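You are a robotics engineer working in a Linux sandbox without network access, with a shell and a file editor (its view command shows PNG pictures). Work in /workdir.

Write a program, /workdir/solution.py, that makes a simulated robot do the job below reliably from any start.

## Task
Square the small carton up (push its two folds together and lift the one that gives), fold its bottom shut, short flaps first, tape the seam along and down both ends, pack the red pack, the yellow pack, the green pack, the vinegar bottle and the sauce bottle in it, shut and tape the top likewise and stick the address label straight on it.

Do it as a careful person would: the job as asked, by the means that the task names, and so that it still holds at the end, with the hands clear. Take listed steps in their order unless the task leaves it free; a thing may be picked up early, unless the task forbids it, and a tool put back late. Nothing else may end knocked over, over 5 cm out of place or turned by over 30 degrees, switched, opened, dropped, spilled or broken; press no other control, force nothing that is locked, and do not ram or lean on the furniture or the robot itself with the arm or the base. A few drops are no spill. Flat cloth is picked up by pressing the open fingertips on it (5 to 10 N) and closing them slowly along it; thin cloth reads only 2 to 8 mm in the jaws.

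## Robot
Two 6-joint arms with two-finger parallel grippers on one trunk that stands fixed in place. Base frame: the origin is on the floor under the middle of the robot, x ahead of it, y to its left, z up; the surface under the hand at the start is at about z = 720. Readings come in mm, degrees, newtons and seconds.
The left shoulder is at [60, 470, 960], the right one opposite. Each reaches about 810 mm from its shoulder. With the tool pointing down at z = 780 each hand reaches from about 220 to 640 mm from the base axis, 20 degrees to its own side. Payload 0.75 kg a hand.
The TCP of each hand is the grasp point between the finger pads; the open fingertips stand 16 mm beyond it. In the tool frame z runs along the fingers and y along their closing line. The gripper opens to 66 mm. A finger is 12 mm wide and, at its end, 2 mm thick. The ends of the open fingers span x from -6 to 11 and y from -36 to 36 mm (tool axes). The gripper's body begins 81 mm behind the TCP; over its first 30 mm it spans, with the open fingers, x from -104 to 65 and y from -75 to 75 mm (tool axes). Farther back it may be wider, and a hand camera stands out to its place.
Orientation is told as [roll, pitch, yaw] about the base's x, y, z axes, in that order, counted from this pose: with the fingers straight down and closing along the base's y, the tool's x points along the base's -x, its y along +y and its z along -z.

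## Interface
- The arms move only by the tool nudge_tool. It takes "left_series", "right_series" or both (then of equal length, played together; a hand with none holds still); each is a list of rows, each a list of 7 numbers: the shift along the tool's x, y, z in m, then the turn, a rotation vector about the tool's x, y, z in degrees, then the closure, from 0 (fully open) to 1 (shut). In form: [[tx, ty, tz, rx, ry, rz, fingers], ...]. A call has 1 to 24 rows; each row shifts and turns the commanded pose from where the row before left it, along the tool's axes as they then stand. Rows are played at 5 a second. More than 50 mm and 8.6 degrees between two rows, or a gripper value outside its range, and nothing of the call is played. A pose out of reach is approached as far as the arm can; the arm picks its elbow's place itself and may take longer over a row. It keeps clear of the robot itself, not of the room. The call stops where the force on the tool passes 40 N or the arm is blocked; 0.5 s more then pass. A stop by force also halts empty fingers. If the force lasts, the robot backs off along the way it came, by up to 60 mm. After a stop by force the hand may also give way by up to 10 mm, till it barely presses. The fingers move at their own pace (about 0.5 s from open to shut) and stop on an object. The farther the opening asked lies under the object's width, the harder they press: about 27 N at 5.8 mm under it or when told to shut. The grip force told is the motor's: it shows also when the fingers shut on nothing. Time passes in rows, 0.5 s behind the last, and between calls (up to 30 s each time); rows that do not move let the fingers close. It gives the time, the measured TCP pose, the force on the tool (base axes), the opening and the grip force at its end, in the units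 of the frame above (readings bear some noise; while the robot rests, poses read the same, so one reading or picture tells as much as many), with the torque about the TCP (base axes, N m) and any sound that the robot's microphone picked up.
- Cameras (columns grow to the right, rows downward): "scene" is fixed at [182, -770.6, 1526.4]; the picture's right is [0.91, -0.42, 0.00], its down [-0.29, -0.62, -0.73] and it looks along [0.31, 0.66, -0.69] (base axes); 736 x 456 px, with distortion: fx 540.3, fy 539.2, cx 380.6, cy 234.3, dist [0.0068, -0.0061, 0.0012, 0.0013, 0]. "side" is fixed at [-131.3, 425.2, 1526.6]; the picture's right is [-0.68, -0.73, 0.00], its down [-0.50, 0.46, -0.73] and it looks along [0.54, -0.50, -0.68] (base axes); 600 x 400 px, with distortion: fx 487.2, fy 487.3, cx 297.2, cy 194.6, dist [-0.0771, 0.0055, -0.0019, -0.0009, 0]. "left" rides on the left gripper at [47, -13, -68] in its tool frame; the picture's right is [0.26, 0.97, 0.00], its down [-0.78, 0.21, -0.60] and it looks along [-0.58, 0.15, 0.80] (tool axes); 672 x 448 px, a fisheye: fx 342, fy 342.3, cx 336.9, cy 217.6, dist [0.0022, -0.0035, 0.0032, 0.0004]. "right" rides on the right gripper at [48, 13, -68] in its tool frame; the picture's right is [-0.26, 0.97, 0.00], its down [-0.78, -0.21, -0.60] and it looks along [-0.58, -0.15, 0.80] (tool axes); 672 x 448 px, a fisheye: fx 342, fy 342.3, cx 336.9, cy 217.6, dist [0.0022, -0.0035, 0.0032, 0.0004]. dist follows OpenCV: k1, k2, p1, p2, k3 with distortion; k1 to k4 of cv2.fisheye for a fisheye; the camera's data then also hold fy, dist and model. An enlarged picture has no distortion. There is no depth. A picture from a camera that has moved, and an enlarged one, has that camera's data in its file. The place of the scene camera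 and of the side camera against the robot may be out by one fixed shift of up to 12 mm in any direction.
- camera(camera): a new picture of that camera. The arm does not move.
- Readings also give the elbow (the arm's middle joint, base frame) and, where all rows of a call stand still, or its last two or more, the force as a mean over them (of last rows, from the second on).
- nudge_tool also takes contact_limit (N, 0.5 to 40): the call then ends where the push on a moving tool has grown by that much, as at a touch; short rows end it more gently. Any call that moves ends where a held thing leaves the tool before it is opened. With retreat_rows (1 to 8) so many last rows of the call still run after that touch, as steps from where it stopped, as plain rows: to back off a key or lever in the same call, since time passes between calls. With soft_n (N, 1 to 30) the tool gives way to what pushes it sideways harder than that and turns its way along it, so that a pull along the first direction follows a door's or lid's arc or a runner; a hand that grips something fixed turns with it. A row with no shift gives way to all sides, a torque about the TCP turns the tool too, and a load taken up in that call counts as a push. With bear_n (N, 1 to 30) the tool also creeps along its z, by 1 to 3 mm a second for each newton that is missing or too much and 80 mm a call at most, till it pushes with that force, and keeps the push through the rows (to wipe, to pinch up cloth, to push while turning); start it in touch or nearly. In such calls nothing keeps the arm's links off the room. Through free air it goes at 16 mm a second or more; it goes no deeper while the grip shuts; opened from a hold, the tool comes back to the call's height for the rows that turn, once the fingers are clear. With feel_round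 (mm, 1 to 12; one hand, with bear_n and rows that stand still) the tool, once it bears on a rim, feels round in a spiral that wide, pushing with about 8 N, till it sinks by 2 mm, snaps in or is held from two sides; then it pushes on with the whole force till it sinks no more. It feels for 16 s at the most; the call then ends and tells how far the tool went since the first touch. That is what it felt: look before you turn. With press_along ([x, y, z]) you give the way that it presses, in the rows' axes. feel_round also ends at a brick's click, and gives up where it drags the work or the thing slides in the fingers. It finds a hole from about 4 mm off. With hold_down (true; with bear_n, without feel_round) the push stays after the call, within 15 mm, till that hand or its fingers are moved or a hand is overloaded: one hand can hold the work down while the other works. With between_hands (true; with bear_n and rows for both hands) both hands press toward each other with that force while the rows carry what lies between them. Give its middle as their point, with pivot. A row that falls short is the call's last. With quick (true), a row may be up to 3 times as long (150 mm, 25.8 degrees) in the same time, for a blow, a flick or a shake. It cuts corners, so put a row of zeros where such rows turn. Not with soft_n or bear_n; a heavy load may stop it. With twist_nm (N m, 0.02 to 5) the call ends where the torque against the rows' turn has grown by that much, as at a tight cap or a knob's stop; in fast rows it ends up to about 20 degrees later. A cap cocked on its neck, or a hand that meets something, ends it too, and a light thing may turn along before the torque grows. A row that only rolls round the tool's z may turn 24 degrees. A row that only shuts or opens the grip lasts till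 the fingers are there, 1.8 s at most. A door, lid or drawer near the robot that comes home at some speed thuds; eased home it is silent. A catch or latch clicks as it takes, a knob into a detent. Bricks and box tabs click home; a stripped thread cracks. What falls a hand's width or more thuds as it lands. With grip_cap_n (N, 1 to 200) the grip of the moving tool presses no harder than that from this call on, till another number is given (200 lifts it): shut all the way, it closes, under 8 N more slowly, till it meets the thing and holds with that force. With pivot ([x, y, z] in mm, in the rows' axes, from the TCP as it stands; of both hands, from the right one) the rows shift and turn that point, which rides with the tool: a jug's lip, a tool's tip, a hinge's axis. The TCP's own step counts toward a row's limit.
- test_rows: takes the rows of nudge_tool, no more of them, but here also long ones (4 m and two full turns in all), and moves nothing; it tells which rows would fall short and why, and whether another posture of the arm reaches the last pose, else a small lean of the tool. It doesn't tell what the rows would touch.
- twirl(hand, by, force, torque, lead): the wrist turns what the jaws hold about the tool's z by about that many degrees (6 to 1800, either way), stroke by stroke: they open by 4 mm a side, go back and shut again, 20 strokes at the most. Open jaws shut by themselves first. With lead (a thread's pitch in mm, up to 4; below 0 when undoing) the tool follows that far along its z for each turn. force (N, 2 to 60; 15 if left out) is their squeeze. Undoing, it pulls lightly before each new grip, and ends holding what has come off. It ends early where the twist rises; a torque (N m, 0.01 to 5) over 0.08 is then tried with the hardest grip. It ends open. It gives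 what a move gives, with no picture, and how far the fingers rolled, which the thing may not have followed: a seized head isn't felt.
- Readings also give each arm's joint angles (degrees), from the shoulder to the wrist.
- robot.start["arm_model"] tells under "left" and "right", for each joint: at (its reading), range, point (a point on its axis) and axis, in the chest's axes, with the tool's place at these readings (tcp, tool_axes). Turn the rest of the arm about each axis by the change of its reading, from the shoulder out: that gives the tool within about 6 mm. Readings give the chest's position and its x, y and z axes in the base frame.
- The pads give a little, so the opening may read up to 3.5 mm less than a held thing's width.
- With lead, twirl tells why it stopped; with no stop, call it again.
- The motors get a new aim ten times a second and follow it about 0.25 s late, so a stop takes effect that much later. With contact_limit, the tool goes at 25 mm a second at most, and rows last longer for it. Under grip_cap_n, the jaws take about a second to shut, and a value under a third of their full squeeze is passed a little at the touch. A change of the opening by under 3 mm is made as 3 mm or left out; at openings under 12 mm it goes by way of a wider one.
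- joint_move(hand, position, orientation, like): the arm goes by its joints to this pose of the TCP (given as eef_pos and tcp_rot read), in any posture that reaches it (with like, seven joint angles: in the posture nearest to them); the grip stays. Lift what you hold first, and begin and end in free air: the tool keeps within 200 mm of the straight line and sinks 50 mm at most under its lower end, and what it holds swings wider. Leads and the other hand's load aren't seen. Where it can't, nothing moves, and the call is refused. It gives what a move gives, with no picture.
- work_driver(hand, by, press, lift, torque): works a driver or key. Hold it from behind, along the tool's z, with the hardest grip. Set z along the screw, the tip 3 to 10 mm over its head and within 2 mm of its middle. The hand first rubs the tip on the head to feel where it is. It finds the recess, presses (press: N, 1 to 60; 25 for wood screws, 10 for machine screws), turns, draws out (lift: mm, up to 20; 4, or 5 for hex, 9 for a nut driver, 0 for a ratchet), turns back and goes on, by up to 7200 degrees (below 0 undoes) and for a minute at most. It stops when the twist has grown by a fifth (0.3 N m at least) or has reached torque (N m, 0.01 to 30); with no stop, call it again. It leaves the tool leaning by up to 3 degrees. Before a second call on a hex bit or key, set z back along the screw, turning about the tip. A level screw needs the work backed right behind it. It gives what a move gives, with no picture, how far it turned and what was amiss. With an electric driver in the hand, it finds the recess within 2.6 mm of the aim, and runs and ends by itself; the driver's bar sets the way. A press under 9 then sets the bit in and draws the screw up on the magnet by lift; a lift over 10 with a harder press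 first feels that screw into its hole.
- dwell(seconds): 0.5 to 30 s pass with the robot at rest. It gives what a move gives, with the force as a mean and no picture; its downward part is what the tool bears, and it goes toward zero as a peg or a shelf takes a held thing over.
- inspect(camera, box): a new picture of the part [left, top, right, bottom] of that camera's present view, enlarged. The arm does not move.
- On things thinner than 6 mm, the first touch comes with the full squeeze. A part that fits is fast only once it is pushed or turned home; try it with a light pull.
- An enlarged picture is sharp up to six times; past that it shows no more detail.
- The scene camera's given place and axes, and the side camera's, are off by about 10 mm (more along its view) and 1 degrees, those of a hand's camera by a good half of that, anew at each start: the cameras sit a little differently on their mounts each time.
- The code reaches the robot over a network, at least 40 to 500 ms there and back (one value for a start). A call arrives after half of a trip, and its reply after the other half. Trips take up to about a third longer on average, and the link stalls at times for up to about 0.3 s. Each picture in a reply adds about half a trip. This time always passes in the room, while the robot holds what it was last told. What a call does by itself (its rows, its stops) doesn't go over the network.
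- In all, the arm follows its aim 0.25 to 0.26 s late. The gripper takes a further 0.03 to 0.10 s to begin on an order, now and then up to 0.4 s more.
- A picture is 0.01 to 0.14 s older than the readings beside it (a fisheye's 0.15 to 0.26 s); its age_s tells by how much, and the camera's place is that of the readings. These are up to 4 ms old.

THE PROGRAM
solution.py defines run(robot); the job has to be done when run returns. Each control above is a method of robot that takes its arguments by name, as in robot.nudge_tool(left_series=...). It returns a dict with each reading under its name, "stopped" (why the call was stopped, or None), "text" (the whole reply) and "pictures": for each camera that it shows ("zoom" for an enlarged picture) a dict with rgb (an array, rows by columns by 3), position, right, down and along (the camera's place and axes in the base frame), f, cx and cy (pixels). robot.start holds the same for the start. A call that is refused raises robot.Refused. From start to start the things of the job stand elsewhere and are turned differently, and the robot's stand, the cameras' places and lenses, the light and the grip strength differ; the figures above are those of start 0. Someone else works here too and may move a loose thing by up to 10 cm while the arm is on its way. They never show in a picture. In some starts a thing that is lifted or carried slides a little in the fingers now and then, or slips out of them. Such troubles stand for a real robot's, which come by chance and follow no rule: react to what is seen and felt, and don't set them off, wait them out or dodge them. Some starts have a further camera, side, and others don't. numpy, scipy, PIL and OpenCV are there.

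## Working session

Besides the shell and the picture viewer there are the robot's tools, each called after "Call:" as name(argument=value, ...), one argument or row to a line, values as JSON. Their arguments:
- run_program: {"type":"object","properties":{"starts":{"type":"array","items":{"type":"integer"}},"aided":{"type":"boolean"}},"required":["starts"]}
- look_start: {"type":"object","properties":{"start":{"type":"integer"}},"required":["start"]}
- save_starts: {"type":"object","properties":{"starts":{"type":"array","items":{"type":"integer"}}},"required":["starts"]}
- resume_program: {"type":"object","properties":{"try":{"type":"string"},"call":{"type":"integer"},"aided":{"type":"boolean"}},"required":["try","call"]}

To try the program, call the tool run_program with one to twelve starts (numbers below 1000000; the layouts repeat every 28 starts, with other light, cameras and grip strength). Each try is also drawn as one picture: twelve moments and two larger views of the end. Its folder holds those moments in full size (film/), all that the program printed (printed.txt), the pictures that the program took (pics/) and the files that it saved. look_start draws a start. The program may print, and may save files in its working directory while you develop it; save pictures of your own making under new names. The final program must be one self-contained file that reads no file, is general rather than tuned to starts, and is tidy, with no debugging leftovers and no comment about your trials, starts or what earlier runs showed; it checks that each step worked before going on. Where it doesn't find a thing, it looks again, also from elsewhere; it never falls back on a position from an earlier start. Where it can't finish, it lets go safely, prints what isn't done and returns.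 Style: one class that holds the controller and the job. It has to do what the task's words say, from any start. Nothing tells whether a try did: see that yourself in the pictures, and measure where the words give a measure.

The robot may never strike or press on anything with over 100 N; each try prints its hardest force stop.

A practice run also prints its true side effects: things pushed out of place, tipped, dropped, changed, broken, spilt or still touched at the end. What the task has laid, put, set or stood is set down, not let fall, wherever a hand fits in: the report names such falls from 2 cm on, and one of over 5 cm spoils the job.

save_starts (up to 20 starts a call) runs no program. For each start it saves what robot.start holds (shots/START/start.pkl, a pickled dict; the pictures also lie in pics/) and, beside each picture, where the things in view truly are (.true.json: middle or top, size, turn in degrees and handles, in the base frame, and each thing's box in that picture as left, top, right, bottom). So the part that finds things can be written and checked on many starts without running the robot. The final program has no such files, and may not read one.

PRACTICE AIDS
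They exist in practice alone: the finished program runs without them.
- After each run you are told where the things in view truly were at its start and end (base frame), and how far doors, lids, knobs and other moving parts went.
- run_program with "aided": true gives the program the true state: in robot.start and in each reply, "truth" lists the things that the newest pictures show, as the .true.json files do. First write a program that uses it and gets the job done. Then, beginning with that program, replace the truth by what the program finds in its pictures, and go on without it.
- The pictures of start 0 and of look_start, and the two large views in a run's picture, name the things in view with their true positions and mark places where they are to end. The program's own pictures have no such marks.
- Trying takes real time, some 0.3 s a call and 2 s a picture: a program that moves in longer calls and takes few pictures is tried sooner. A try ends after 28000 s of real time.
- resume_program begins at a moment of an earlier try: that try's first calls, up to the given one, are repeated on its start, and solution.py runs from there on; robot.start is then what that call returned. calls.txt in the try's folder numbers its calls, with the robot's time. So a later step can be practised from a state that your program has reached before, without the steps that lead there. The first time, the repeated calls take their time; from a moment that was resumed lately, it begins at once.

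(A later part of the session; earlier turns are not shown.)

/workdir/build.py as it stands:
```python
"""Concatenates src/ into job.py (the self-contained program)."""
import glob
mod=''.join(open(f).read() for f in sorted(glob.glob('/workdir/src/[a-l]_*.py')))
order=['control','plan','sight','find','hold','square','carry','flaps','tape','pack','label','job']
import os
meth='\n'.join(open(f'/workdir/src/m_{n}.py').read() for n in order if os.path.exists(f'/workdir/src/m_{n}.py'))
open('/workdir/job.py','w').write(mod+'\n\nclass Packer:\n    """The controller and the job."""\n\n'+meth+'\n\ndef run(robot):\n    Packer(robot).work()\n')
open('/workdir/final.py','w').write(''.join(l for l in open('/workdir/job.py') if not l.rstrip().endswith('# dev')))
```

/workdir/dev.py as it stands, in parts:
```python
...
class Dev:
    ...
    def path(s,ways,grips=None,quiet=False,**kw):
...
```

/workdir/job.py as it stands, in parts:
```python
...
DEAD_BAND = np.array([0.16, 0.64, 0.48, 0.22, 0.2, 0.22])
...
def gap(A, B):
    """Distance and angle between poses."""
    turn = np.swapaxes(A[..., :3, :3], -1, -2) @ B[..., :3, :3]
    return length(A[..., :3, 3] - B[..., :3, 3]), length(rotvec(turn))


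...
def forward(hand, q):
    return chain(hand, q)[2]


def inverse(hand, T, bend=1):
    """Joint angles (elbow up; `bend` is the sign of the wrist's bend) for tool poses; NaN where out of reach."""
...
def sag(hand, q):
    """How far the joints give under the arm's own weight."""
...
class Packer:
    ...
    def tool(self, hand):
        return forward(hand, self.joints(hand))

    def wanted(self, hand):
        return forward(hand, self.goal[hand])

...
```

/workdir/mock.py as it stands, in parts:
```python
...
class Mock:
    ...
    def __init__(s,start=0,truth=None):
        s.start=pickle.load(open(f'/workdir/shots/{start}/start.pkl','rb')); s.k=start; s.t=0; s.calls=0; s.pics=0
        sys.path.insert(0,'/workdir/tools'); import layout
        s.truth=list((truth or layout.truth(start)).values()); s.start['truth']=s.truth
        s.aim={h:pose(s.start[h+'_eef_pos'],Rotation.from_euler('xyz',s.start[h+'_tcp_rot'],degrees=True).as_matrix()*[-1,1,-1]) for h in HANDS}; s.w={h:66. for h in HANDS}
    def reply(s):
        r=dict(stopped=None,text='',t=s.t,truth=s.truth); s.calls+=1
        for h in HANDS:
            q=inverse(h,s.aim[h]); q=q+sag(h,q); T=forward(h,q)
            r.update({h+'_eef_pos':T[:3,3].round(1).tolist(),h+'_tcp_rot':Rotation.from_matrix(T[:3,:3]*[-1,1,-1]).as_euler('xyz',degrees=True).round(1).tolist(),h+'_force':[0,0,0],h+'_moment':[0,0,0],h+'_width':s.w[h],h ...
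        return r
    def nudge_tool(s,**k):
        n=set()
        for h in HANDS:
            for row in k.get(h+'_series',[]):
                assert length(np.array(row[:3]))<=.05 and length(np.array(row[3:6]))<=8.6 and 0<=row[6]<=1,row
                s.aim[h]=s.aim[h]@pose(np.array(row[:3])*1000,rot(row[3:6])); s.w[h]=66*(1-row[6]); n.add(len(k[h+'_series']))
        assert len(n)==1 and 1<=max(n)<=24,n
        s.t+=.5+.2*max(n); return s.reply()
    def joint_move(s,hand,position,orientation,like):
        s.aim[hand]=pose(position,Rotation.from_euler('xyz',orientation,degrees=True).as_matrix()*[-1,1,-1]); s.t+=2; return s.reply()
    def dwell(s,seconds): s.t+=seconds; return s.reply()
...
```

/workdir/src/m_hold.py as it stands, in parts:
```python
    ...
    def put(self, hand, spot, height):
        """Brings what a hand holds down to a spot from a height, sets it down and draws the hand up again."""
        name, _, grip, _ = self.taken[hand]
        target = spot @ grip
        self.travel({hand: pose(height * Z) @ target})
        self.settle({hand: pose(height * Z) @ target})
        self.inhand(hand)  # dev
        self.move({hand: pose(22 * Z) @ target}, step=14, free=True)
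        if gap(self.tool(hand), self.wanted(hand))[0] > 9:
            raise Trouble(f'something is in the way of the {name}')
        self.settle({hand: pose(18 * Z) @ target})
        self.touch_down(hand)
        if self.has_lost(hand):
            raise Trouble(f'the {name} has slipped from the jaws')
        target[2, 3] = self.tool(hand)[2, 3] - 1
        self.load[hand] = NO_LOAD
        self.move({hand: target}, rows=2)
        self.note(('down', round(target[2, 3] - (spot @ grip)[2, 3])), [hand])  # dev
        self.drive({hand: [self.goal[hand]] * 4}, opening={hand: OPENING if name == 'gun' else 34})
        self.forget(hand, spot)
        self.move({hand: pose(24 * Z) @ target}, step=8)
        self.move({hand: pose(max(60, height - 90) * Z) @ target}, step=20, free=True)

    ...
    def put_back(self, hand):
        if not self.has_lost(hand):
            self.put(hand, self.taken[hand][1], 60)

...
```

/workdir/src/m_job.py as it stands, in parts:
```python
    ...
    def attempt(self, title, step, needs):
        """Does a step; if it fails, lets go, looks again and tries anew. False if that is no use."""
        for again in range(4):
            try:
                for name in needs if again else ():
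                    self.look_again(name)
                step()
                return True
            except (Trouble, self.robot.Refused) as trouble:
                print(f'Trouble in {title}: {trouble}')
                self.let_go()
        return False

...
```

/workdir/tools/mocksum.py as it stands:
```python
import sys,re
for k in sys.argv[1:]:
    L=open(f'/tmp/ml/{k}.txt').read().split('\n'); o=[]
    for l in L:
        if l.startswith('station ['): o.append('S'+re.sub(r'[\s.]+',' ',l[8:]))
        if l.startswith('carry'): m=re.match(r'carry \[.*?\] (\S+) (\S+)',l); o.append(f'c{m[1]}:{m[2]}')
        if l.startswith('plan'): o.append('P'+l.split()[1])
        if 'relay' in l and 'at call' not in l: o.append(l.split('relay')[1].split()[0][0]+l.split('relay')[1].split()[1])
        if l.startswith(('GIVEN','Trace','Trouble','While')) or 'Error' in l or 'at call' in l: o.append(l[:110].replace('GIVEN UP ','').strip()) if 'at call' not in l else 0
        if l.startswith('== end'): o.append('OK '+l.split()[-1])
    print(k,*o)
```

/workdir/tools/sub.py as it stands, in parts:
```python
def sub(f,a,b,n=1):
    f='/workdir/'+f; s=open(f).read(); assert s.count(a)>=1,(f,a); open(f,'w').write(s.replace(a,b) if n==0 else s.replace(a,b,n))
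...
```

```bash
cd /workdir; python3 - <<'E'
import sys,re; sys.path.insert(0,'tools')
from sub import sub,cut
sub('mock.py',"q=inverse(h,s.aim[h]); q=q+sag(h,q); T=forward(h,q)","q=s.q.get(h,inverse(h,s.aim[h])); q=q+sag(h,q); T=forward(h,q)")
sub('mock.py',"s.k=start;","s.k=start; s.q={};")
sub('mock.py',"s.w[h]=66*(1-row[6]);","s.w[h]=66*(1-row[6]); s.track(h);")
sub('mock.py',"s.t+=2; return","s.q[hand]=np.delete(like,2); s.t+=2; return")
sub('mock.py',"    def nudge_tool","""    def track(s,h):
        old=s.q.get(h); c=inverse(h,s.aim[h],1 if old is None else np.sign(old[4]))
        if not np.isnan(c).any(): s.q[h]=c if old is None else np.clip(old,c-DEAD_BAND,c+DEAD_BAND)
    def nudge_tool""")
sub('src/m_hold.py',"if gap(self.tool(hand), self.wanted(hand))[0] > 9:","if (self.tool(hand) - self.wanted(hand))[2, 3] > 9:")
sub('src/m_job.py',"""                for name in needs if again else ():
""","""                for hand in list(self.taken):
                    self.put_back(hand)
                for name in needs if again else ():
""")
E
python3 build.py; time tools/mockall.sh 9 16 23 25 6 8; python3 tools/mocksum.py 9 16 23 25 6 8; grep -h '^label' /tmp/ml/{9,16,23,25,6,8}.txt
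```

```text
9 P28 P28 S[ 340 -100 -41 ] 19 c-90:19 c0:33 S[370 -70 -36 ] 7 c-90:16 c-90:7 l7 r18 l7 r18 l7 r18 l15 l15 OK 31
16 P21 P21 S[ 415 -115 -41 ] 7 c-90:22 c0:14 S[ 430 -145 -41 ] 13 c90:14 c90:13 l8 r20 l8 r20 l8 r20 l22 l22 OK 29
23 P17 P17 S[ 370 -100 -41 ] 24 c-90:32 S[ 385 -160 -41 ] 17 c-90:20 c-90:17 l16 l19 l19 l25 l25 OK 23
25 P28 S[340 -70 -36 ] 20 c-90:27 c0:20 S[415 -70 -41 ] 4 c90:19 c90:4 l15 l15 l15 l25 l25 OK 35
6 P22 P22 S[ 370 -100 -41 ] 22 c-90:29 S[ 385 -160 -41 ] 16 c-90:16 c-90:24 l16 l16 l16 l25 l25 OK 21
8 P3 P3 S[ 340 -145 -45 ] 18 c-90:14 S[ 340 -175 -45 ] 6 c-90:7 c-90:6 l21 l21 l21 l25 OK 26
label (0, 1, 33, 16, 44)
label (40, 1, 20, 9, 55)
label (0, 1, 27, 16, 44)
label (0, 1, 33, 16, 44)
label (20, -1, 27, 13, 44)
label (-20, -1, 19, 13, 55)
real	1m36.986s
user	2m42.256s
sys	0m3.409s
```

Call:
run_program(
  starts=[115,116,122,125,126,127,130,131,132,136,138,139],
  aided=true,
)

```text
start 115: the program ran to its end; ended at 301 s after 169 calls; force stops 0; side effects: none; picture: runs/104_start115/film.png
truly, at the start (base frame, mm): small carton middle [424.0, -32.0, 722.0], turned -83.0 degrees; red pack middle [249.0, 310.0, 782.0], turned -82.0 degrees; small carton inside top [362.0, -39.0, 798.0], turned -83.0 degrees; yellow pack middle [322.0, 324.0, 782.0], turned -79.0 degrees; green pack middle [396.0, 339.0, 782.0], turned -76.0 degrees; vinegar bottle middle [297.0, 222.0, 772.0], turned -79.0 degrees; sauce bottle middle [385.0, 240.0, 772.0], turned -79.0 degrees; address label middle [459.0, -381.0, 795.0], turned -83.0 degrees; small carton left bottom flap middle [318.0, -9.0, 728.0], turned to 0.0 degrees (shut 90.0, open 0.0); small carton front bottom flap middle [318.0, -44.0,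 722.0], turned to 0.0 degrees (shut 90.0, open 0.0); small carton left wall middle [420.0, 3.0, 728.0], turned to 2.0 degrees (shut 90.0, open 0.0); small carton back bottom flap middle [336.0, -193.0, 731.0], turned to 0.0 degrees (shut 90.0, open 0.0); small carton back wall middle [441.0, -181.0, 731.0], turned to 178.0 degrees (shut 90.0, open 0.0); small carton left top flap middle [522.0, 15.0, 728.0], turned to 0.0 degrees (shut 90.0, open 0.0); small carton front top flap middle [530.0, -20.0, 722.0], turned to 0.0 degrees (shut 90.0, open 0.0); small carton right bottom flap middle [344.0, -228.0, 724.0], turned to -0.0 degrees (shut 90.0, open 0.0)
truly, at the end (base frame, mm): small carton middle [424.0, -32.0, 722.0], turned -83.0 degrees; red pack middle [249.0, 310.0, 782.0], turned -82.0 degrees; small carton inside top [362.0, -39.0, 798.0], turned -83.0 degrees; yellow pack middle [322.0, 324.0, 782.0], turned -79.0 degrees; green pack middle [396.0, 339.0, 782.0], turned -76.0 degrees; vinegar bottle middle [297.0, 222.0, 772.0], turned -79.0 degrees; sauce bottle middle [385.0, 240.0, 772.0], turned -79.0 degrees; address label middle [459.0, -381.0, 795.0], turned -83.0 degrees; label feeder middle [485.0, -378.0, 757.0], turned -83.0 degrees; red tape gun middle [502.0, -521.0, 749.0], turned 12.0 degrees; small carton right wall middle [446.0, -216.0, 724.0], turned to 2.0 degrees (shut 90.0, open 0.0); small carton right bottom flap middle [344.0, -228.0, 724.0], turned to -0.0 degrees (shut 90.0, open 0.0); small carton back wall middle [441.0, -181.0, 731.0], turned to 178.0 degrees (shut 90.0, open 0.0); small carton back bottom flap middle [336.0, -193.0, 731.0], turned to 0.0 degrees (shut 90.0, open 0.0); small carton right top flap middle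 [547.0, -204.0, 724.0], turned to -0.0 degrees (shut 90.0, open 0.0); small carton back top flap middle [547.0, -168.0, 731.0], turned to 0.0 degrees (shut 90.0, open 0.0)
truly, parts that move: small carton left bottom flap turns from 90 (shut) to 0 (open) degrees: 0 at the start, 0 to 0 on the way, 0 at the end; small carton front bottom flap turns from 90 (shut) to 0 (open) degrees: 0 at the start, 0 to 0 on the way, 0 at the end; small carton left wall turns from 90 (shut) to 0 (open) degrees: 2 at the start, 2 to 2 on the way, 2 at the end; small carton back bottom flap turns from 90 (shut) to 0 (open) degrees: 0 at the start, 0 to 0 on the way, 0 at the end; small carton back wall turns from 90 (shut) to 0 (open) degrees: 178 at the start, 178 to 178 on the way, 178 at the end; small carton left top flap turns from 90 (shut) to 0 (open) degrees: 0 at the start, 0 to 0 on the way, 0 at the end; small carton front top flap turns from 90 (shut) to 0 (open) degrees: 0 at the start, 0 to 0 on the way, 0 at the end; small carton right bottom flap turns from 90 (shut) to 0 (open) degrees: -0 at the start, -0 to -0 on the way, -0 at the end

start 116: the program ran to its end; ended at 271 s after 171 calls; force stops 0; side effects: none; picture: runs/104_start116/film.png
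truly, at the start (base frame, mm): small carton middle [386.0, -14.0, 722.0], turned -86.0 degrees; red pack middle [443.0, 307.0, 782.0], turned -105.0 degrees; small carton inside top [324.0, -18.0, 798.0], turned -86.0 degrees; yellow pack middle [516.0, 291.0, 782.0], turned -102.0 degrees; green pack middle [590.0, 275.0, 782.0], turned -99.0 degrees; vinegar bottle middle [452.0, 207.0, 772.0], turned -102.0 degrees; sauce bottle middle [540.0, 189.0, 772.0], turned -102.0 degrees; address label middle [433.0, -372.0, 795.0], turned -75.0 degrees; small carton front bottom flap middle [280.0, -20.0, 722.0], turned to 0.0 degrees (shut 90.0, open 0.0); small carton left wall middle [384.0, 21.0, 728.0], turned to 2.0 degrees (shut 90.0, open 0.0); small carton back wall middle [396.0, -163.0, 731.0], turned to 178.0 degrees (shut 90.0, open 0.0); small carton left bottom flap middle [282.0, 15.0, 728.0], turned to 0.0 degrees (shut 90.0, open 0.0); small carton back bottom flap middle [289.0, -170.0, 731.0], turned to 0.0 degrees (shut 90.0, open 0.0); small carton right wall middle [398.0, -199.0, 724.0], turned to 2.0 degrees (shut 90.0, open 0.0); small carton right bottom flap middle [296.0, -205.0, 724.0], turned to -0.0 degrees (shut 90.0, open 0.0); small carton front top flap middle [492.0, -7.0, 722.0], turned to 0.0 degrees (shut 90.0, open 0.0)
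truly, at the end (base frame, mm): small carton middle [334.0, -94.0, 722.0], turned -93.0 degrees; red pack middle [443.0, 307.0, 782.0], turned -105.0 degrees; small carton inside top [272.0, -91.0, 798.0], turned -93.0 degrees; yellow pack middle [516.0, 291.0, 782.0], turned -102.0 degrees; green pack middle [590.0, 275.0, 782.0], turned -99.0 degrees; vinegar bottle middle [452.0, 207.0, 772.0], turned -102.0 degrees; sauce bottle middle [540.0, 189.0, 772.0], turned -102.0 degrees; address label middle [433.0, -372.0, 795.0], turned -75.0 degrees; small carton back bottom flap middle [222.0, -205.0, 821.0], turned to 0.0 degrees (shut 90.0, open 0.0); small carton back wall middle [328.0, -210.0, 821.0], turned to 140.6 degrees (shut 90.0, open 0.0); small carton left bottom flap middle [235.0, -36.0, 773.0], turned to 0.1 degrees (shut 90.0, open 0.0); small carton right bottom flap middle [223.0, -258.0, 770.0], turned to -0.0 degrees (shut 90.0, open 0.0); small carton right wall middle [326.0, -263.0, 770.0], turned to 39.4 degrees (shut 90.0, open 0.0); small carton back top flap middle [434.0, -216.0, 821.0], turned to 0.0 degrees (shut 90.0, open 0.0); small carton left wall middle [337.0, -41.0, 773.0], turned to 39.4 degrees (shut 90.0, open 0.0); small carton front bottom flap middle [228.0, -89.0, 722.0], turned to 0.1 degrees (shut 90.0, open 0.0)
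truly, parts that move: small carton front bottom flap turns from 90 (shut) to 0 (open) degrees: 0 at the start, 0 to 0.1 on the way, 0.1 at the end; small carton left wall turns from 90 (shut) to 0 (open) degrees: 2 at the start, 2 to 89.9 on the way, 39.4 at the end; small carton back wall turns from 90 (shut) to 0 (open) degrees: 178 at the start, 90.1 to 178 on the way, 140.6 at the end; small carton left bottom flap turns from 90 (shut) to 0 (open) degrees: 0 at the start, 0 to 0.1 on the way, 0.1 at the end; small carton back bottom flap turns from 90 (shut) to 0 (open) degrees: 0 at the start, 0 to 0 on the way, 0 at the end; small carton right wall turns from 90 (shut) to 0 (open) degrees: 2 at the start, 2 to 89.9 on the way, 39.4 at the end; small carton right bottom flap turns from 90 (shut) to 0 (open) degrees: -0 at the start, -0 to -0 on the way, -0 at the end; small carton front top flap turns from 90 (shut) to 0 (open) degrees: 0 at the start, 0 to 0 on the way, 0 at the end

start 122: the program ran to its end; ended at 400 s after 214 calls; force stops 0; side effects: none; picture: runs/104_start122/film.png
truly, at the start (base frame, mm): small carton middle [411.0, -46.0, 722.0], turned -72.0 degrees; red pack middle [439.0, 356.0, 782.0], turned -172.0 degrees; small carton inside top [352.0, -65.0, 798.0], turned -72.0 degrees; yellow pack middle [454.0, 282.0, 782.0], turned -169.0 degrees; green pack middle [469.0, 209.0, 782.0], turned -166.0 degrees; vinegar bottle middle [352.0, 308.0, 772.0], turned -169.0 degrees; sauce bottle middle [370.0, 219.0, 772.0], turned -169.0 degrees; address label middle [484.0, -364.0, 795.0], turned -73.0 degrees; small carton left bottom flap middle [303.0, -45.0, 728.0], turned to 0.0 degrees (shut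 90.0, open 0.0); small carton front bottom flap middle [310.0, -79.0, 722.0], turned to 0.0 degrees (shut 90.0, open 0.0); small carton left wall middle [400.0, -12.0, 728.0], turned to 2.0 degrees (shut 90.0, open 0.0); sampler tray middle [415.0, 275.0, 727.0], turned -169.0 degrees; small carton back bottom flap middle [358.0, -222.0, 731.0], turned to 0.0 degrees (shut 90.0, open 0.0); small carton back wall middle [459.0, -188.0, 731.0], turned to 178.0 degrees (shut 90.0, open 0.0); small carton right bottom flap middle [372.0, -254.0, 724.0], turned to -0.0 degrees (shut 90.0, open 0.0); small carton left top flap middle [497.0, 20.0, 728.0], turned to 0.0 degrees (shut 90.0, open 0.0)
truly, at the end (base frame, mm): small carton middle [354.0, -122.0, 722.0], turned -78.0 degrees; red pack middle [439.0, 356.0, 782.0], turned -172.0 degrees; small carton inside top [293.0, -135.0, 798.0], turned -78.0 degrees; yellow pack middle [454.0, 282.0, 782.0], turned -169.0 degrees; green pack middle [469.0, 209.0, 782.0], turned -166.0 degrees; vinegar bottle middle [352.0, 308.0, 772.0], turned -169.0 degrees; sauce bottle middle [370.0, 219.0, 772.0], turned -169.0 degrees; address label middle [484.0, -364.0, 795.0], turned -73.0 degrees; small carton back bottom flap middle [274.0, -257.0, 822.0], turned to 0.0 degrees (shut 90.0, open 0.0); small carton back wall middle [378.0, -234.0, 822.0], turned to 140.1 degrees (shut 90.0, open 0.0); small carton right bottom flap middle [290.0, -308.0, 770.0], turned to 0.0 degrees (shut 90.0, open 0.0); small carton right wall middle [390.0, -287.0, 770.0], turned to 39.9 degrees (shut 90.0, open 0.0); small carton back top flap middle [482.0, -212.0, 822.0], turned to 0.0 degrees (shut 90.0, open 0.0); small carton right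 top flap middle [490.0, -264.0, 771.0], turned to 1.4 degrees (shut 90.0, open 0.0); sampler tray middle [415.0, 275.0, 727.0], turned -169.0 degrees; label feeder middle [508.0, -356.0, 757.0], turned -73.0 degrees
truly, parts that move: small carton left bottom flap turns from 90 (shut) to 0 (open) degrees: 0 at the start, 0 to 0 on the way, 0 at the end; small carton front bottom flap turns from 90 (shut) to 0 (open) degrees: 0 at the start, 0 to 0.2 on the way, 0.2 at the end; small carton left wall turns from 90 (shut) to 0 (open) degrees: 2 at the start, 2 to 94.1 on the way, 39.9 at the end; small carton back bottom flap turns from 90 (shut) to 0 (open) degrees: 0 at the start, 0 to 0 on the way, 0 at the end; small carton back wall turns from 90 (shut) to 0 (open) degrees: 178 at the start, 85.9 to 178 on the way, 140.1 at the end; small carton right bottom flap turns from 90 (shut) to 0 (open) degrees: -0 at the start, -0 to -0 on the way, 0 at the end; small carton left top flap turns from 90 (shut) to 0 (open) degrees: 0 at the start, 0 to 0 on the way, 0 at the end; bench scale tare button slides from 0 (shut) to 2 (open) mm: -0 at the start, -0 to -0 on the way, -0 at the end

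start 125: the program ran to its end; ended at 284 s after 146 calls; force stops 0; side effects: none; picture: runs/104_start125/film.png
truly, at the start (base frame, mm): small carton middle [396.0, 50.0, 722.0], turned -91.0 degrees; red pack middle [400.0, 326.0, 782.0], turned 91.0 degrees; small carton inside top [334.0, 52.0, 798.0], turned -91.0 degrees; yellow pack middle [325.0, 320.0, 782.0], turned 94.0 degrees; green pack middle [250.0, 314.0, 782.0], turned 97.0 degrees; vinegar bottle middle [363.0, 418.0, 772.0], turned 94.0 degrees; sauce bottle middle [273.0, 411.0, 772.0], turned 94.0 degrees; address label middle [442.0, -327.0, 795.0], turned -86.0 degrees; small carton front bottom flap middle [289.0, 53.0, 722.0], turned to 0.0 degrees (shut 90.0, open 0.0); small carton left bottom flap middle [294.0, 88.0, 728.0], turned to 0.0 degrees (shut 90.0, open 0.0); small carton back bottom flap middle [286.0, -97.0, 731.0], turned to 0.0 degrees (shut 90.0, open 0.0); small carton left wall middle [396.0, 85.0, 728.0], turned to 2.0 degrees (shut 90.0, open 0.0); small carton back wall middle [392.0, -100.0, 731.0], turned to 178.0 degrees (shut 90.0, open 0.0); small carton right bottom flap middle [289.0, -132.0, 724.0], turned to -0.0 degrees (shut 90.0, open 0.0); small carton right wall middle [391.0, -135.0, 724.0], turned to 2.0 degrees (shut 90.0, open 0.0); small carton left top flap middle [499.0, 83.0, 728.0], turned to 0.0 degrees (shut 90.0, open 0.0)
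truly, at the end (base frame, mm): small carton middle [392.0, -43.0, 722.0], turned -93.0 degrees; red pack middle [400.0, 326.0, 782.0], turned 91.0 degrees; small carton inside top [330.0, -40.0, 798.0], turned -93.0 degrees; yellow pack middle [325.0, 320.0, 782.0], turned 94.0 degrees; green pack middle [250.0, 314.0, 782.0], turned 97.0 degrees; vinegar bottle middle [363.0, 418.0, 772.0], turned 94.0 degrees; sauce bottle middle [273.0, 411.0, 772.0], turned 94.0 degrees; address label middle [442.0, -327.0, 795.0], turned -86.0 degrees; small carton back bottom flap middle [280.0, -155.0, 820.0], turned to 0.0 degrees (shut 90.0, open 0.0); small carton back wall middle [387.0, -160.0, 820.0], turned to 141.2 degrees (shut 90.0, open 0.0); small carton left bottom flap middle [292.0, 14.0, 772.0], turned to 0.0 degrees (shut 90.0, open 0.0); small carton right bottom flap middle [282.0, -208.0, 769.0], turned to -0.0 degrees (shut 90.0, open 0.0); small carton left wall middle [395.0, 9.0, 772.0], turned to 38.8 degrees (shut 90.0, open 0.0); small carton right wall middle [384.0, -213.0, 769.0], turned to 38.8 degrees (shut 90.0, open 0.0); small carton back top flap middle [493.0, -165.0, 820.0], turned to 0.0 degrees (shut 90.0, open 0.0); small carton front bottom flap middle [286.0, -38.0, 722.0], turned to 0.3 degrees (shut 90.0, open 0.0)
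truly, parts that move: small carton front bottom flap turns from 90 (shut) to 0 (open) degrees: 0 at the start, 0 to 0.4 on the way, 0.3 at the end; small carton left bottom flap turns from 90 (shut) to 0 (open) degrees: 0 at the start, 0 to 0 on the way, 0 at the end; small carton back bottom flap turns from 90 (shut) to 0 (open) degrees: 0 at the start, 0 to 0 on the way, 0 at the end; small carton left wall turns from 90 (shut) to 0 (open) degrees: 2 at the start, 2 to 93.4 on the way, 38.8 at the end; small carton back wall turns from 90 (shut) to 0 (open) degrees: 178 at the start, 86.6 to 178 on the way, 141.2 at the end; small carton right bottom flap turns from 90 (shut) to 0 (open) degrees: -0 at the start, -0 to -0 on the way, -0 at the end; small carton right wall turns from 90 (shut) to 0 (open) degrees: 2 at the start, 2 to 93.4 on the way, 38.8 at the end; small carton left top flap turns from 90 (shut) to 0 (open) degrees: 0 at the start, 0 to 0 on the way, 0 at the end

start 126: the program ran to its end; ended at 318 s after 215 calls; force stops 0; side effects: none; picture: runs/104_start126/film.png
truly, at the start (base frame, mm): small carton middle [420.0, 53.0, 722.0], turned -109.0 degrees; red pack middle [464.0, 396.0, 782.0], turned 130.0 degrees; small carton inside top [361.0, 74.0, 798.0], turned -109.0 degrees; yellow pack middle [409.0, 345.0, 782.0], turned 133.0 degrees; green pack middle [354.0, 294.0, 782.0], turned 136.0 degrees; vinegar bottle middle [377.0, 445.0, 772.0], turned 133.0 degrees; sauce bottle middle [311.0, 384.0, 772.0], turned 133.0 degrees; address label middle [457.0, -319.0, 795.0], turned -81.0 degrees; small carton back wall middle [371.0, -88.0, 731.0], turned to 178.0 degrees (shut 90.0, open 0.0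); small carton back bottom flap middle [270.0, -54.0, 731.0], turned to 0.0 degrees (shut 90.0, open 0.0); small carton right wall middle [359.0, -122.0, 724.0], turned to 2.0 degrees (shut 90.0, open 0.0); small carton front bottom flap middle [319.0, 88.0, 722.0], turned to 0.0 degrees (shut 90.0, open 0.0); small carton left wall middle [431.0, 86.0, 728.0], turned to 2.0 degrees (shut 90.0, open 0.0); small carton left bottom flap middle [335.0, 120.0, 728.0], turned to 0.0 degrees (shut 90.0, open 0.0); small carton back top flap middle [471.0, -123.0, 731.0], turned to 0.0 degrees (shut 90.0, open 0.0); small carton front top flap middle [520.0, 18.0, 722.0], turned to 0.0 degrees (shut 90.0, open 0.0)
truly, at the end (base frame, mm): small carton middle [337.0, -50.0, 722.0], turned -91.0 degrees; red pack middle [464.0, 396.0, 782.0], turned 130.0 degrees; small carton inside top [275.0, -49.0, 798.0], turned -91.0 degrees; yellow pack middle [409.0, 345.0, 782.0], turned 133.0 degrees; green pack middle [354.0, 294.0, 782.0], turned 136.0 degrees; vinegar bottle middle [377.0, 445.0, 772.0], turned 133.0 degrees; sauce bottle middle [311.0, 384.0, 772.0], turned 133.0 degrees; address label middle [457.0, -319.0, 795.0], turned -81.0 degrees; small carton back bottom flap middle [229.0, -164.0, 821.0], turned to 0.0 degrees (shut 90.0, open 0.0); small carton back wall middle [335.0, -166.0, 821.0], turned to 140.6 degrees (shut 90.0, open 0.0); small carton left bottom flap middle [235.0, 5.0, 773.0], turned to 0.0 degrees (shut 90.0, open 0.0); small carton right bottom flap middle [232.0, -217.0, 770.0], turned to -0.0 degrees (shut 90.0, open 0.0); small carton left wall middle [338.0, 3.0, 773.0], turned to 39.4 degrees (shut 90.0, open 0.0); small carton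 back top flap middle [441.0, -168.0, 821.0], turned to 0.0 degrees (shut 90.0, open 0.0); small carton right wall middle [334.0, -219.0, 770.0], turned to 39.4 degrees (shut 90.0, open 0.0); small carton front bottom flap middle [231.0, -48.0, 722.0], turned to 0.2 degrees (shut 90.0, open 0.0)
truly, parts that move: small carton back wall turns from 90 (shut) to 0 (open) degrees: 178 at the start, 87.8 to 178 on the way, 140.6 at the end; small carton back bottom flap turns from 90 (shut) to 0 (open) degrees: 0 at the start, 0 to 0 on the way, 0 at the end; small carton right wall turns from 90 (shut) to 0 (open) degrees: 2 at the start, 2 to 92.2 on the way, 39.4 at the end; small carton front bottom flap turns from 90 (shut) to 0 (open) degrees: 0 at the start, 0 to 0.2 on the way, 0.2 at the end; small carton left wall turns from 90 (shut) to 0 (open) degrees: 2 at the start, 2 to 92.2 on the way, 39.4 at the end; small carton left bottom flap turns from 90 (shut) to 0 (open) degrees: 0 at the start, 0 to 0 on the way, 0 at the end; small carton back top flap turns from 90 (shut) to 0 (open) degrees: 0 at the start, 0 to 0 on the way, 0 at the end; small carton front top flap turns from 90 (shut) to 0 (open) degrees: 0 at the start, 0 to 0.4 on the way, 0.4 at the end

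start 127: the program ran to its end; ended at 226 s after 144 calls; force stops 0; side effects: none; picture: runs/104_start127/film.png
truly, at the start (base frame, mm): small carton middle [426.0, -46.0, 722.0], turned -78.0 degrees; red pack middle [275.0, 272.0, 782.0], turned -68.0 degrees; small carton inside top [365.0, -58.0, 798.0], turned -78.0 degrees; yellow pack middle [343.0, 303.0, 782.0], turned -65.0 degrees; green pack middle [412.0, 334.0, 782.0], turned -62.0 degrees; vinegar bottle middle [342.0, 198.0, 772.0], turned -65.0 degrees; sauce bottle middle [424.0, 236.0, 772.0], turned -65.0 degrees; address label middle [460.0, -375.0, 795.0], turned -83.0 degrees; sampler tray middle [360.0, 267.0, 727.0], turned -65.0 degrees; small carton left bottom flap middle [318.0, -32.0, 728.0], turned to 0.0 degrees (shut 90.0, open 0.0); small carton front bottom flap middle [322.0, -67.0, 722.0], turned to 0.0 degrees (shut 90.0, open 0.0); small carton left wall middle [419.0, -12.0, 728.0], turned to 2.0 degrees (shut 90.0, open 0.0); small carton back bottom flap middle [351.0, -214.0, 731.0], turned to 0.0 degrees (shut 90.0, open 0.0); small carton right bottom flap middle [362.0, -248.0, 724.0], turned to -0.0 degrees (shut 90.0, open 0.0); small carton back wall middle [456.0, -193.0, 731.0], turned to 178.0 degrees (shut 90.0, open 0.0); small carton left top flap middle [519.0, 9.0, 728.0], turned to 0.0 degrees (shut 90.0, open 0.0)
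truly, at the end (base frame, mm): small carton middle [363.0, -124.0, 722.0], turned -81.0 degrees; red pack middle [275.0, 272.0, 782.0], turned -68.0 degrees; small carton inside top [302.0, -134.0, 799.0], turned -81.0 degrees; yellow pack middle [343.0, 303.0, 782.0], turned -65.0 degrees; green pack middle [412.0, 334.0, 782.0], turned -62.0 degrees; vinegar bottle middle [342.0, 198.0, 772.0], turned -65.0 degrees; sauce bottle middle [424.0, 236.0, 772.0], turned -65.0 degrees; address label middle [460.0, -375.0, 795.0], turned -83.0 degrees; small carton left wall middle [355.0, -71.0, 773.0], turned to 39.5 degrees (shut 90.0, open 0.0); small carton left top flap middle [456.0, -56.0, 773.0], turned to 0.0 degrees (shut 90.0, open 0.0); small carton back wall middle [381.0, -238.0, 821.0], turned to 140.5 degrees (shut 90.0, open 0.0); small carton back bottom flap middle [276.0, -254.0, 821.0], turned to 0.0 degrees (shut 90.0, open 0.0); small carton right wall middle [389.0, -291.0, 770.0], turned to 39.5 degrees (shut 90.0, open 0.0); small carton left bottom flap middle [254.0, -87.0, 773.0], turned to 0.0 degrees (shut 90.0, open 0.0); small carton right bottom flap middle [288.0, -307.0, 770.0], turned to 0.0 degrees (shut 90.0, open 0.0); label feeder middle [486.0, -372.0, 757.0], turned -83.0 degrees
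truly, parts that move: small carton left bottom flap turns from 90 (shut) to 0 (open) degrees: 0 at the start, 0 to 0 on the way, 0 at the end; small carton front bottom flap turns from 90 (shut) to 0 (open) degrees: 0 at the start, 0 to 0.5 on the way, 0.5 at the end; small carton left wall turns from 90 (shut) to 0 (open) degrees: 2 at the start, 2 to 93 on the way, 39.5 at the end; small carton back bottom flap turns from 90 (shut) to 0 (open) degrees: 0 at the start, 0 to 0 on the way, 0 at the end; small carton right bottom flap turns from 90 (shut) to 0 (open) degrees: -0 at the start, -0 to -0 on the way, 0 at the end; small carton back wall turns from 90 (shut) to 0 (open) degrees: 178 at the start, 87 to 178 on the way, 140.5 at the end; small carton left top flap turns from 90 (shut) to 0 (open) degrees: 0 at the start, 0 to 0 on the way, 0 at the end; bench scale tare button slides from 0 (shut) to 2 (open) mm: -0 at the start, -0 to -0 on the way, -0 at the end

start 130: the program ran to its end; ended at 318 s after 190 calls; force stops 0; side effects: none; picture: runs/104_start130/film.png
truly, at the start (base frame, mm): small carton middle [450.0, -36.0, 722.0], turned -85.0 degrees; red pack middle [563.0, 187.0, 782.0], turned 36.0 degrees; small carton inside top [388.0, -42.0, 798.0], turned -85.0 degrees; yellow pack middle [515.0, 245.0, 782.0], turned 39.0 degrees; green pack middle [467.0, 303.0, 782.0], turned 42.0 degrees; vinegar bottle middle [617.0, 270.0, 772.0], turned 39.0 degrees; sauce bottle middle [560.0, 340.0, 772.0], turned 39.0 degrees; address label middle [471.0, -416.0, 795.0], turned -91.0 degrees; small carton left bottom flap middle [345.0, -10.0, 728.0], turned to 0.0 degrees (shut 90.0, open 0.0); small carton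 front bottom flap middle [344.0, -45.0, 722.0], turned to 0.0 degrees (shut 90.0, open 0.0); small carton back bottom flap middle [356.0, -195.0, 731.0], turned to 0.0 degrees (shut 90.0, open 0.0); small carton left wall middle [447.0, -1.0, 728.0], turned to 2.0 degrees (shut 90.0, open 0.0); stiff open pouch middle [575.0, 710.0, 815.0], turned -95.0 degrees; small carton right bottom flap middle [363.0, -229.0, 724.0], turned to -0.0 degrees (shut 90.0, open 0.0); small carton back wall middle [462.0, -186.0, 731.0], turned to 178.0 degrees (shut 90.0, open 0.0); small carton right wall middle [465.0, -221.0, 724.0], turned to 2.0 degrees (shut 90.0, open 0.0)
truly, at the end (base frame, mm): small carton middle [401.0, -107.0, 722.0], turned -80.0 degrees; red pack middle [563.0, 187.0, 782.0], turned 36.0 degrees; small carton inside top [340.0, -117.0, 798.0], turned -80.0 degrees; yellow pack middle [515.0, 245.0, 782.0], turned 39.0 degrees; green pack middle [467.0, 303.0, 782.0], turned 42.0 degrees; vinegar bottle middle [617.0, 270.0, 772.0], turned 39.0 degrees; sauce bottle middle [560.0, 340.0, 772.0], turned 39.0 degrees; address label middle [471.0, -416.0, 795.0], turned -91.0 degrees; small carton back bottom flap middle [317.0, -243.0, 815.0], turned to 0.0 degrees (shut 90.0, open 0.0); small carton back wall middle [422.0, -225.0, 815.0], turned to 143.2 degrees (shut 90.0, open 0.0); small carton right bottom flap middle [329.0, -293.0, 767.0], turned to 0.0 degrees (shut 90.0, open 0.0); small carton right wall middle [430.0, -276.0, 767.0], turned to 36.8 degrees (shut 90.0, open 0.0); small carton back top flap middle [526.0, -207.0, 815.0], turned to 0.0 degrees (shut 90.0, open 0.0); label feeder middle [497.0, -417.0, 757.0], turned -91.0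 degrees; small carton right top flap middle [531.0, -258.0, 767.0], turned to 0.0 degrees (shut 90.0, open 0.0); small carton left bottom flap middle [292.0, -74.0, 770.0], turned to 0.2 degrees (shut 90.0, open 0.0)
truly, parts that move: small carton left bottom flap turns from 90 (shut) to 0 (open) degrees: 0 at the start, 0 to 0.2 on the way, 0.2 at the end; small carton front bottom flap turns from 90 (shut) to 0 (open) degrees: 0 at the start, 0 to 0.1 on the way, 0.1 at the end; small carton back bottom flap turns from 90 (shut) to 0 (open) degrees: 0 at the start, 0 to 0 on the way, 0 at the end; small carton left wall turns from 90 (shut) to 0 (open) degrees: 2 at the start, 2 to 89.1 on the way, 36.8 at the end; small carton right bottom flap turns from 90 (shut) to 0 (open) degrees: -0 at the start, -0 to -0 on the way, 0 at the end; small carton back wall turns from 90 (shut) to 0 (open) degrees: 178 at the start, 90.9 to 178 on the way, 143.2 at the end; small carton right wall turns from 90 (shut) to 0 (open) degrees: 2 at the start, 2 to 89.1 on the way, 36.8 at the end; bench scale tare button slides from 0 (shut) to 2 (open) mm: -0 at the start, -0 to -0 on the way, -0 at the end

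start 131: the program ran to its end; ended at 285 s after 171 calls; force stops 0; side effects: none; picture: runs/104_start131/film.png
truly, at the start (base frame, mm): small carton middle [372.0, -12.0, 722.0], turned -89.0 degrees; red pack middle [451.0, 188.0, 782.0], turned 67.0 degrees; small carton inside top [310.0, -13.0, 798.0], turned -89.0 degrees; yellow pack middle [380.0, 213.0, 782.0], turned 70.0 degrees; green pack middle [309.0, 238.0, 782.0], turned 73.0 degrees; vinegar bottle middle [454.0, 287.0, 772.0], turned 70.0 degrees; sauce bottle middle [369.0, 317.0, 772.0], turned 70.0 degrees; address label middle [444.0, -362.0, 795.0], turned -89.0 degrees; small carton back wall middle [374.0, -162.0, 731.0], turned to 178.0 degrees (shut 90.0, open 0.0); small carton back bottom flap middle [267.0, -163.0, 731.0], turned to 0.0 degrees (shut 90.0, open 0.0); small carton left wall middle [371.0, 23.0, 728.0], turned to 2.0 degrees (shut 90.0, open 0.0); sampler tray middle [393.0, 251.0, 727.0], turned 70.0 degrees; small carton front bottom flap middle [265.0, -14.0, 722.0], turned to 0.0 degrees (shut 90.0, open 0.0); small carton left bottom flap middle [269.0, 22.0, 728.0], turned to 0.0 degrees (shut 90.0, open 0.0); small carton back top flap middle [480.0, -161.0, 731.0], turned to 0.0 degrees (shut 90.0, open 0.0); small carton front top flap middle [478.0, -11.0, 722.0], turned to 0.0 degrees (shut 90.0, open 0.0)
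truly, at the end (base frame, mm): small carton middle [348.0, -110.0, 722.0], turned -81.0 degrees; red pack middle [451.0, 188.0, 782.0], turned 67.0 degrees; small carton inside top [286.0, -119.0, 799.0], turned -81.0 degrees; yellow pack middle [380.0, 213.0, 782.0], turned 70.0 degrees; green pack middle [309.0, 238.0, 782.0], turned 73.0 degrees; vinegar bottle middle [454.0, 287.0, 772.0], turned 70.0 degrees; sauce bottle middle [369.0, 317.0, 772.0], turned 70.0 degrees; address label middle [444.0, -362.0, 795.0], turned -89.0 degrees; small carton left wall middle [339.0, -57.0, 773.0], turned to 39.6 degrees (shut 90.0, open 0.0); small carton left top flap middle [441.0, -41.0, 773.0], turned to 0.0 degrees (shut 90.0, open 0.0); small carton back wall middle [366.0, -224.0, 821.0], turned to 140.4 degrees (shut 90.0, open 0.0); small carton right wall middle [374.0, -277.0, 770.0], turned to 39.6 degrees (shut 90.0, open 0.0); small carton back bottom flap middle [261.0, -240.0, 821.0], turned to 0.0 degrees (shut 90.0, open 0.0); label feeder middle [469.0, -362.0, 757.0], turned -89.0 degrees; small carton right bottom flap middle [273.0, -292.0, 770.0], turned to 0.0 degrees (shut 90.0, open 0.0); small carton back top flap middle [471.0, -207.0, 821.0], turned to 0.0 degrees (shut 90.0, open 0.0)
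truly, parts that move: small carton back wall turns from 90 (shut) to 0 (open) degrees: 178 at the start, 88.6 to 178 on the way, 140.4 at the end; small carton back bottom flap turns from 90 (shut) to 0 (open) degrees: 0 at the start, 0 to 0 on the way, 0 at the end; small carton left wall turns from 90 (shut) to 0 (open) degrees: 2 at the start, 2 to 91.4 on the way, 39.6 at the end; small carton front bottom flap turns from 90 (shut) to 0 (open) degrees: 0 at the start, 0 to 0.4 on the way, 0.4 at the end; small carton left bottom flap turns from 90 (shut) to 0 (open) degrees: 0 at the start, 0 to 0 on the way, 0 at the end; small carton back top flap turns from 90 (shut) to 0 (open) degrees: 0 at the start, 0 to 0 on the way, 0 at the end; small carton front top flap turns from 90 (shut) to 0 (open) degrees: 0 at the start, 0 to 0.6 on the way, 0.5 at the end; bench scale tare button slides from 0 (shut) to 2 (open) mm: -0 at the start, -0 to -0 on the way, -0 at the end

start 132: the program ran to its end; ended at 548 s after 267 calls; force stops 0; side effects: none; picture: runs/104_start132/film.png
truly, at the start (base frame, mm): red pack middle [467.0, 227.0, 782.0], turned -5.0 degrees; small carton inside top [385.0, -30.0, 798.0], turned -101.0 degrees; yellow pack middle [470.0, 302.0, 782.0], turned -2.0 degrees; green pack middle [472.0, 377.0, 782.0], turned 1.0 degrees; vinegar bottle middle [563.0, 254.0, 772.0], turned -2.0 degrees; sauce bottle middle [566.0, 344.0, 772.0], turned -2.0 degrees; address label middle [385.0, -375.0, 795.0], turned -88.0 degrees; small carton left bottom flap middle [352.0, 12.0, 728.0], turned to 0.0 degrees (shut 90.0, open 0.0); small carton front bottom flap middle [341.0, -22.0, 722.0], turned to 0.0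 degrees (shut 90.0, open 0.0); small carton back bottom flap middle [312.0, -169.0, 731.0], turned to 0.0 degrees (shut 90.0, open 0.0); small carton left wall middle [452.0, -8.0, 728.0], turned to 2.0 degrees (shut 90.0, open 0.0); small carton right bottom flap middle [309.0, -204.0, 724.0], turned to -0.0 degrees (shut 90.0, open 0.0); small carton back wall middle [417.0, -189.0, 731.0], turned to 178.0 degrees (shut 90.0, open 0.0); small carton right wall middle [410.0, -224.0, 724.0], turned to 2.0 degrees (shut 90.0, open 0.0); small carton left top flap middle [553.0, -27.0, 728.0], turned to 0.0 degrees (shut 90.0, open 0.0); small carton front top flap middle [550.0, -62.0, 722.0], turned to 0.0 degrees (shut 90.0, open 0.0)
truly, at the end (base frame, mm): small carton middle [374.0, -86.0, 722.0], turned -83.0 degrees; red pack middle [467.0, 227.0, 782.0], turned -5.0 degrees; small carton inside top [312.0, -94.0, 798.0], turned -83.0 degrees; yellow pack middle [470.0, 302.0, 782.0], turned -2.0 degrees; green pack middle [472.0, 377.0, 782.0], turned 1.0 degrees; vinegar bottle middle [563.0, 254.0, 772.0], turned -2.0 degrees; sauce bottle middle [566.0, 344.0, 772.0], turned -2.0 degrees; address label middle [385.0, -375.0, 795.0], turned -88.0 degrees; small carton back bottom flap middle [284.0, -224.0, 807.0], turned to 0.0 degrees (shut 90.0, open 0.0); small carton back wall middle [390.0, -210.0, 807.0], turned to 147.0 degrees (shut 90.0, open 0.0); small carton right bottom flap middle [295.0, -271.0, 763.0], turned to -0.0 degrees (shut 90.0, open 0.0); label feeder middle [411.0, -374.0, 757.0], turned -88.0 degrees; small carton right wall middle [396.0, -258.0, 763.0], turned to 33.0 degrees (shut 90.0, open 0.0); small carton back top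 flap middle [495.0, -197.0, 807.0], turned to 0.0 degrees (shut 90.0, open 0.0); small carton right top flap middle [498.0, -245.0, 763.0], turned to -0.0 degrees (shut 90.0, open 0.0); sampler tray middle [510.0, 301.0, 727.0], turned -2.0 degrees
truly, parts that move: small carton left bottom flap turns from 90 (shut) to 0 (open) degrees: 0 at the start, 0 to 0.2 on the way, 0.2 at the end; small carton front bottom flap turns from 90 (shut) to 0 (open) degrees: 0 at the start, 0 to 0.3 on the way, 0.3 at the end; small carton back bottom flap turns from 90 (shut) to 0 (open) degrees: 0 at the start, 0 to 0 on the way, 0 at the end; small carton left wall turns from 90 (shut) to 0 (open) degrees: 2 at the start, 2 to 91.9 on the way, 33 at the end; small carton right bottom flap turns from 90 (shut) to 0 (open) degrees: -0 at the start, -0 to -0 on the way, -0 at the end; small carton back wall turns from 90 (shut) to 0 (open) degrees: 178 at the start, 88.1 to 178 on the way, 147 at the end; small carton right wall turns from 90 (shut) to 0 (open) degrees: 2 at the start, 2 to 91.9 on the way, 33 at the end; small carton left top flap turns from 90 (shut) to 0 (open) degrees: 0 at the start, 0 to 0 on the way, 0 at the end

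start 136: the program ran to its end; ended at 363 s after 177 calls; force stops 0; side effects: none; picture: runs/104_start136/film.png
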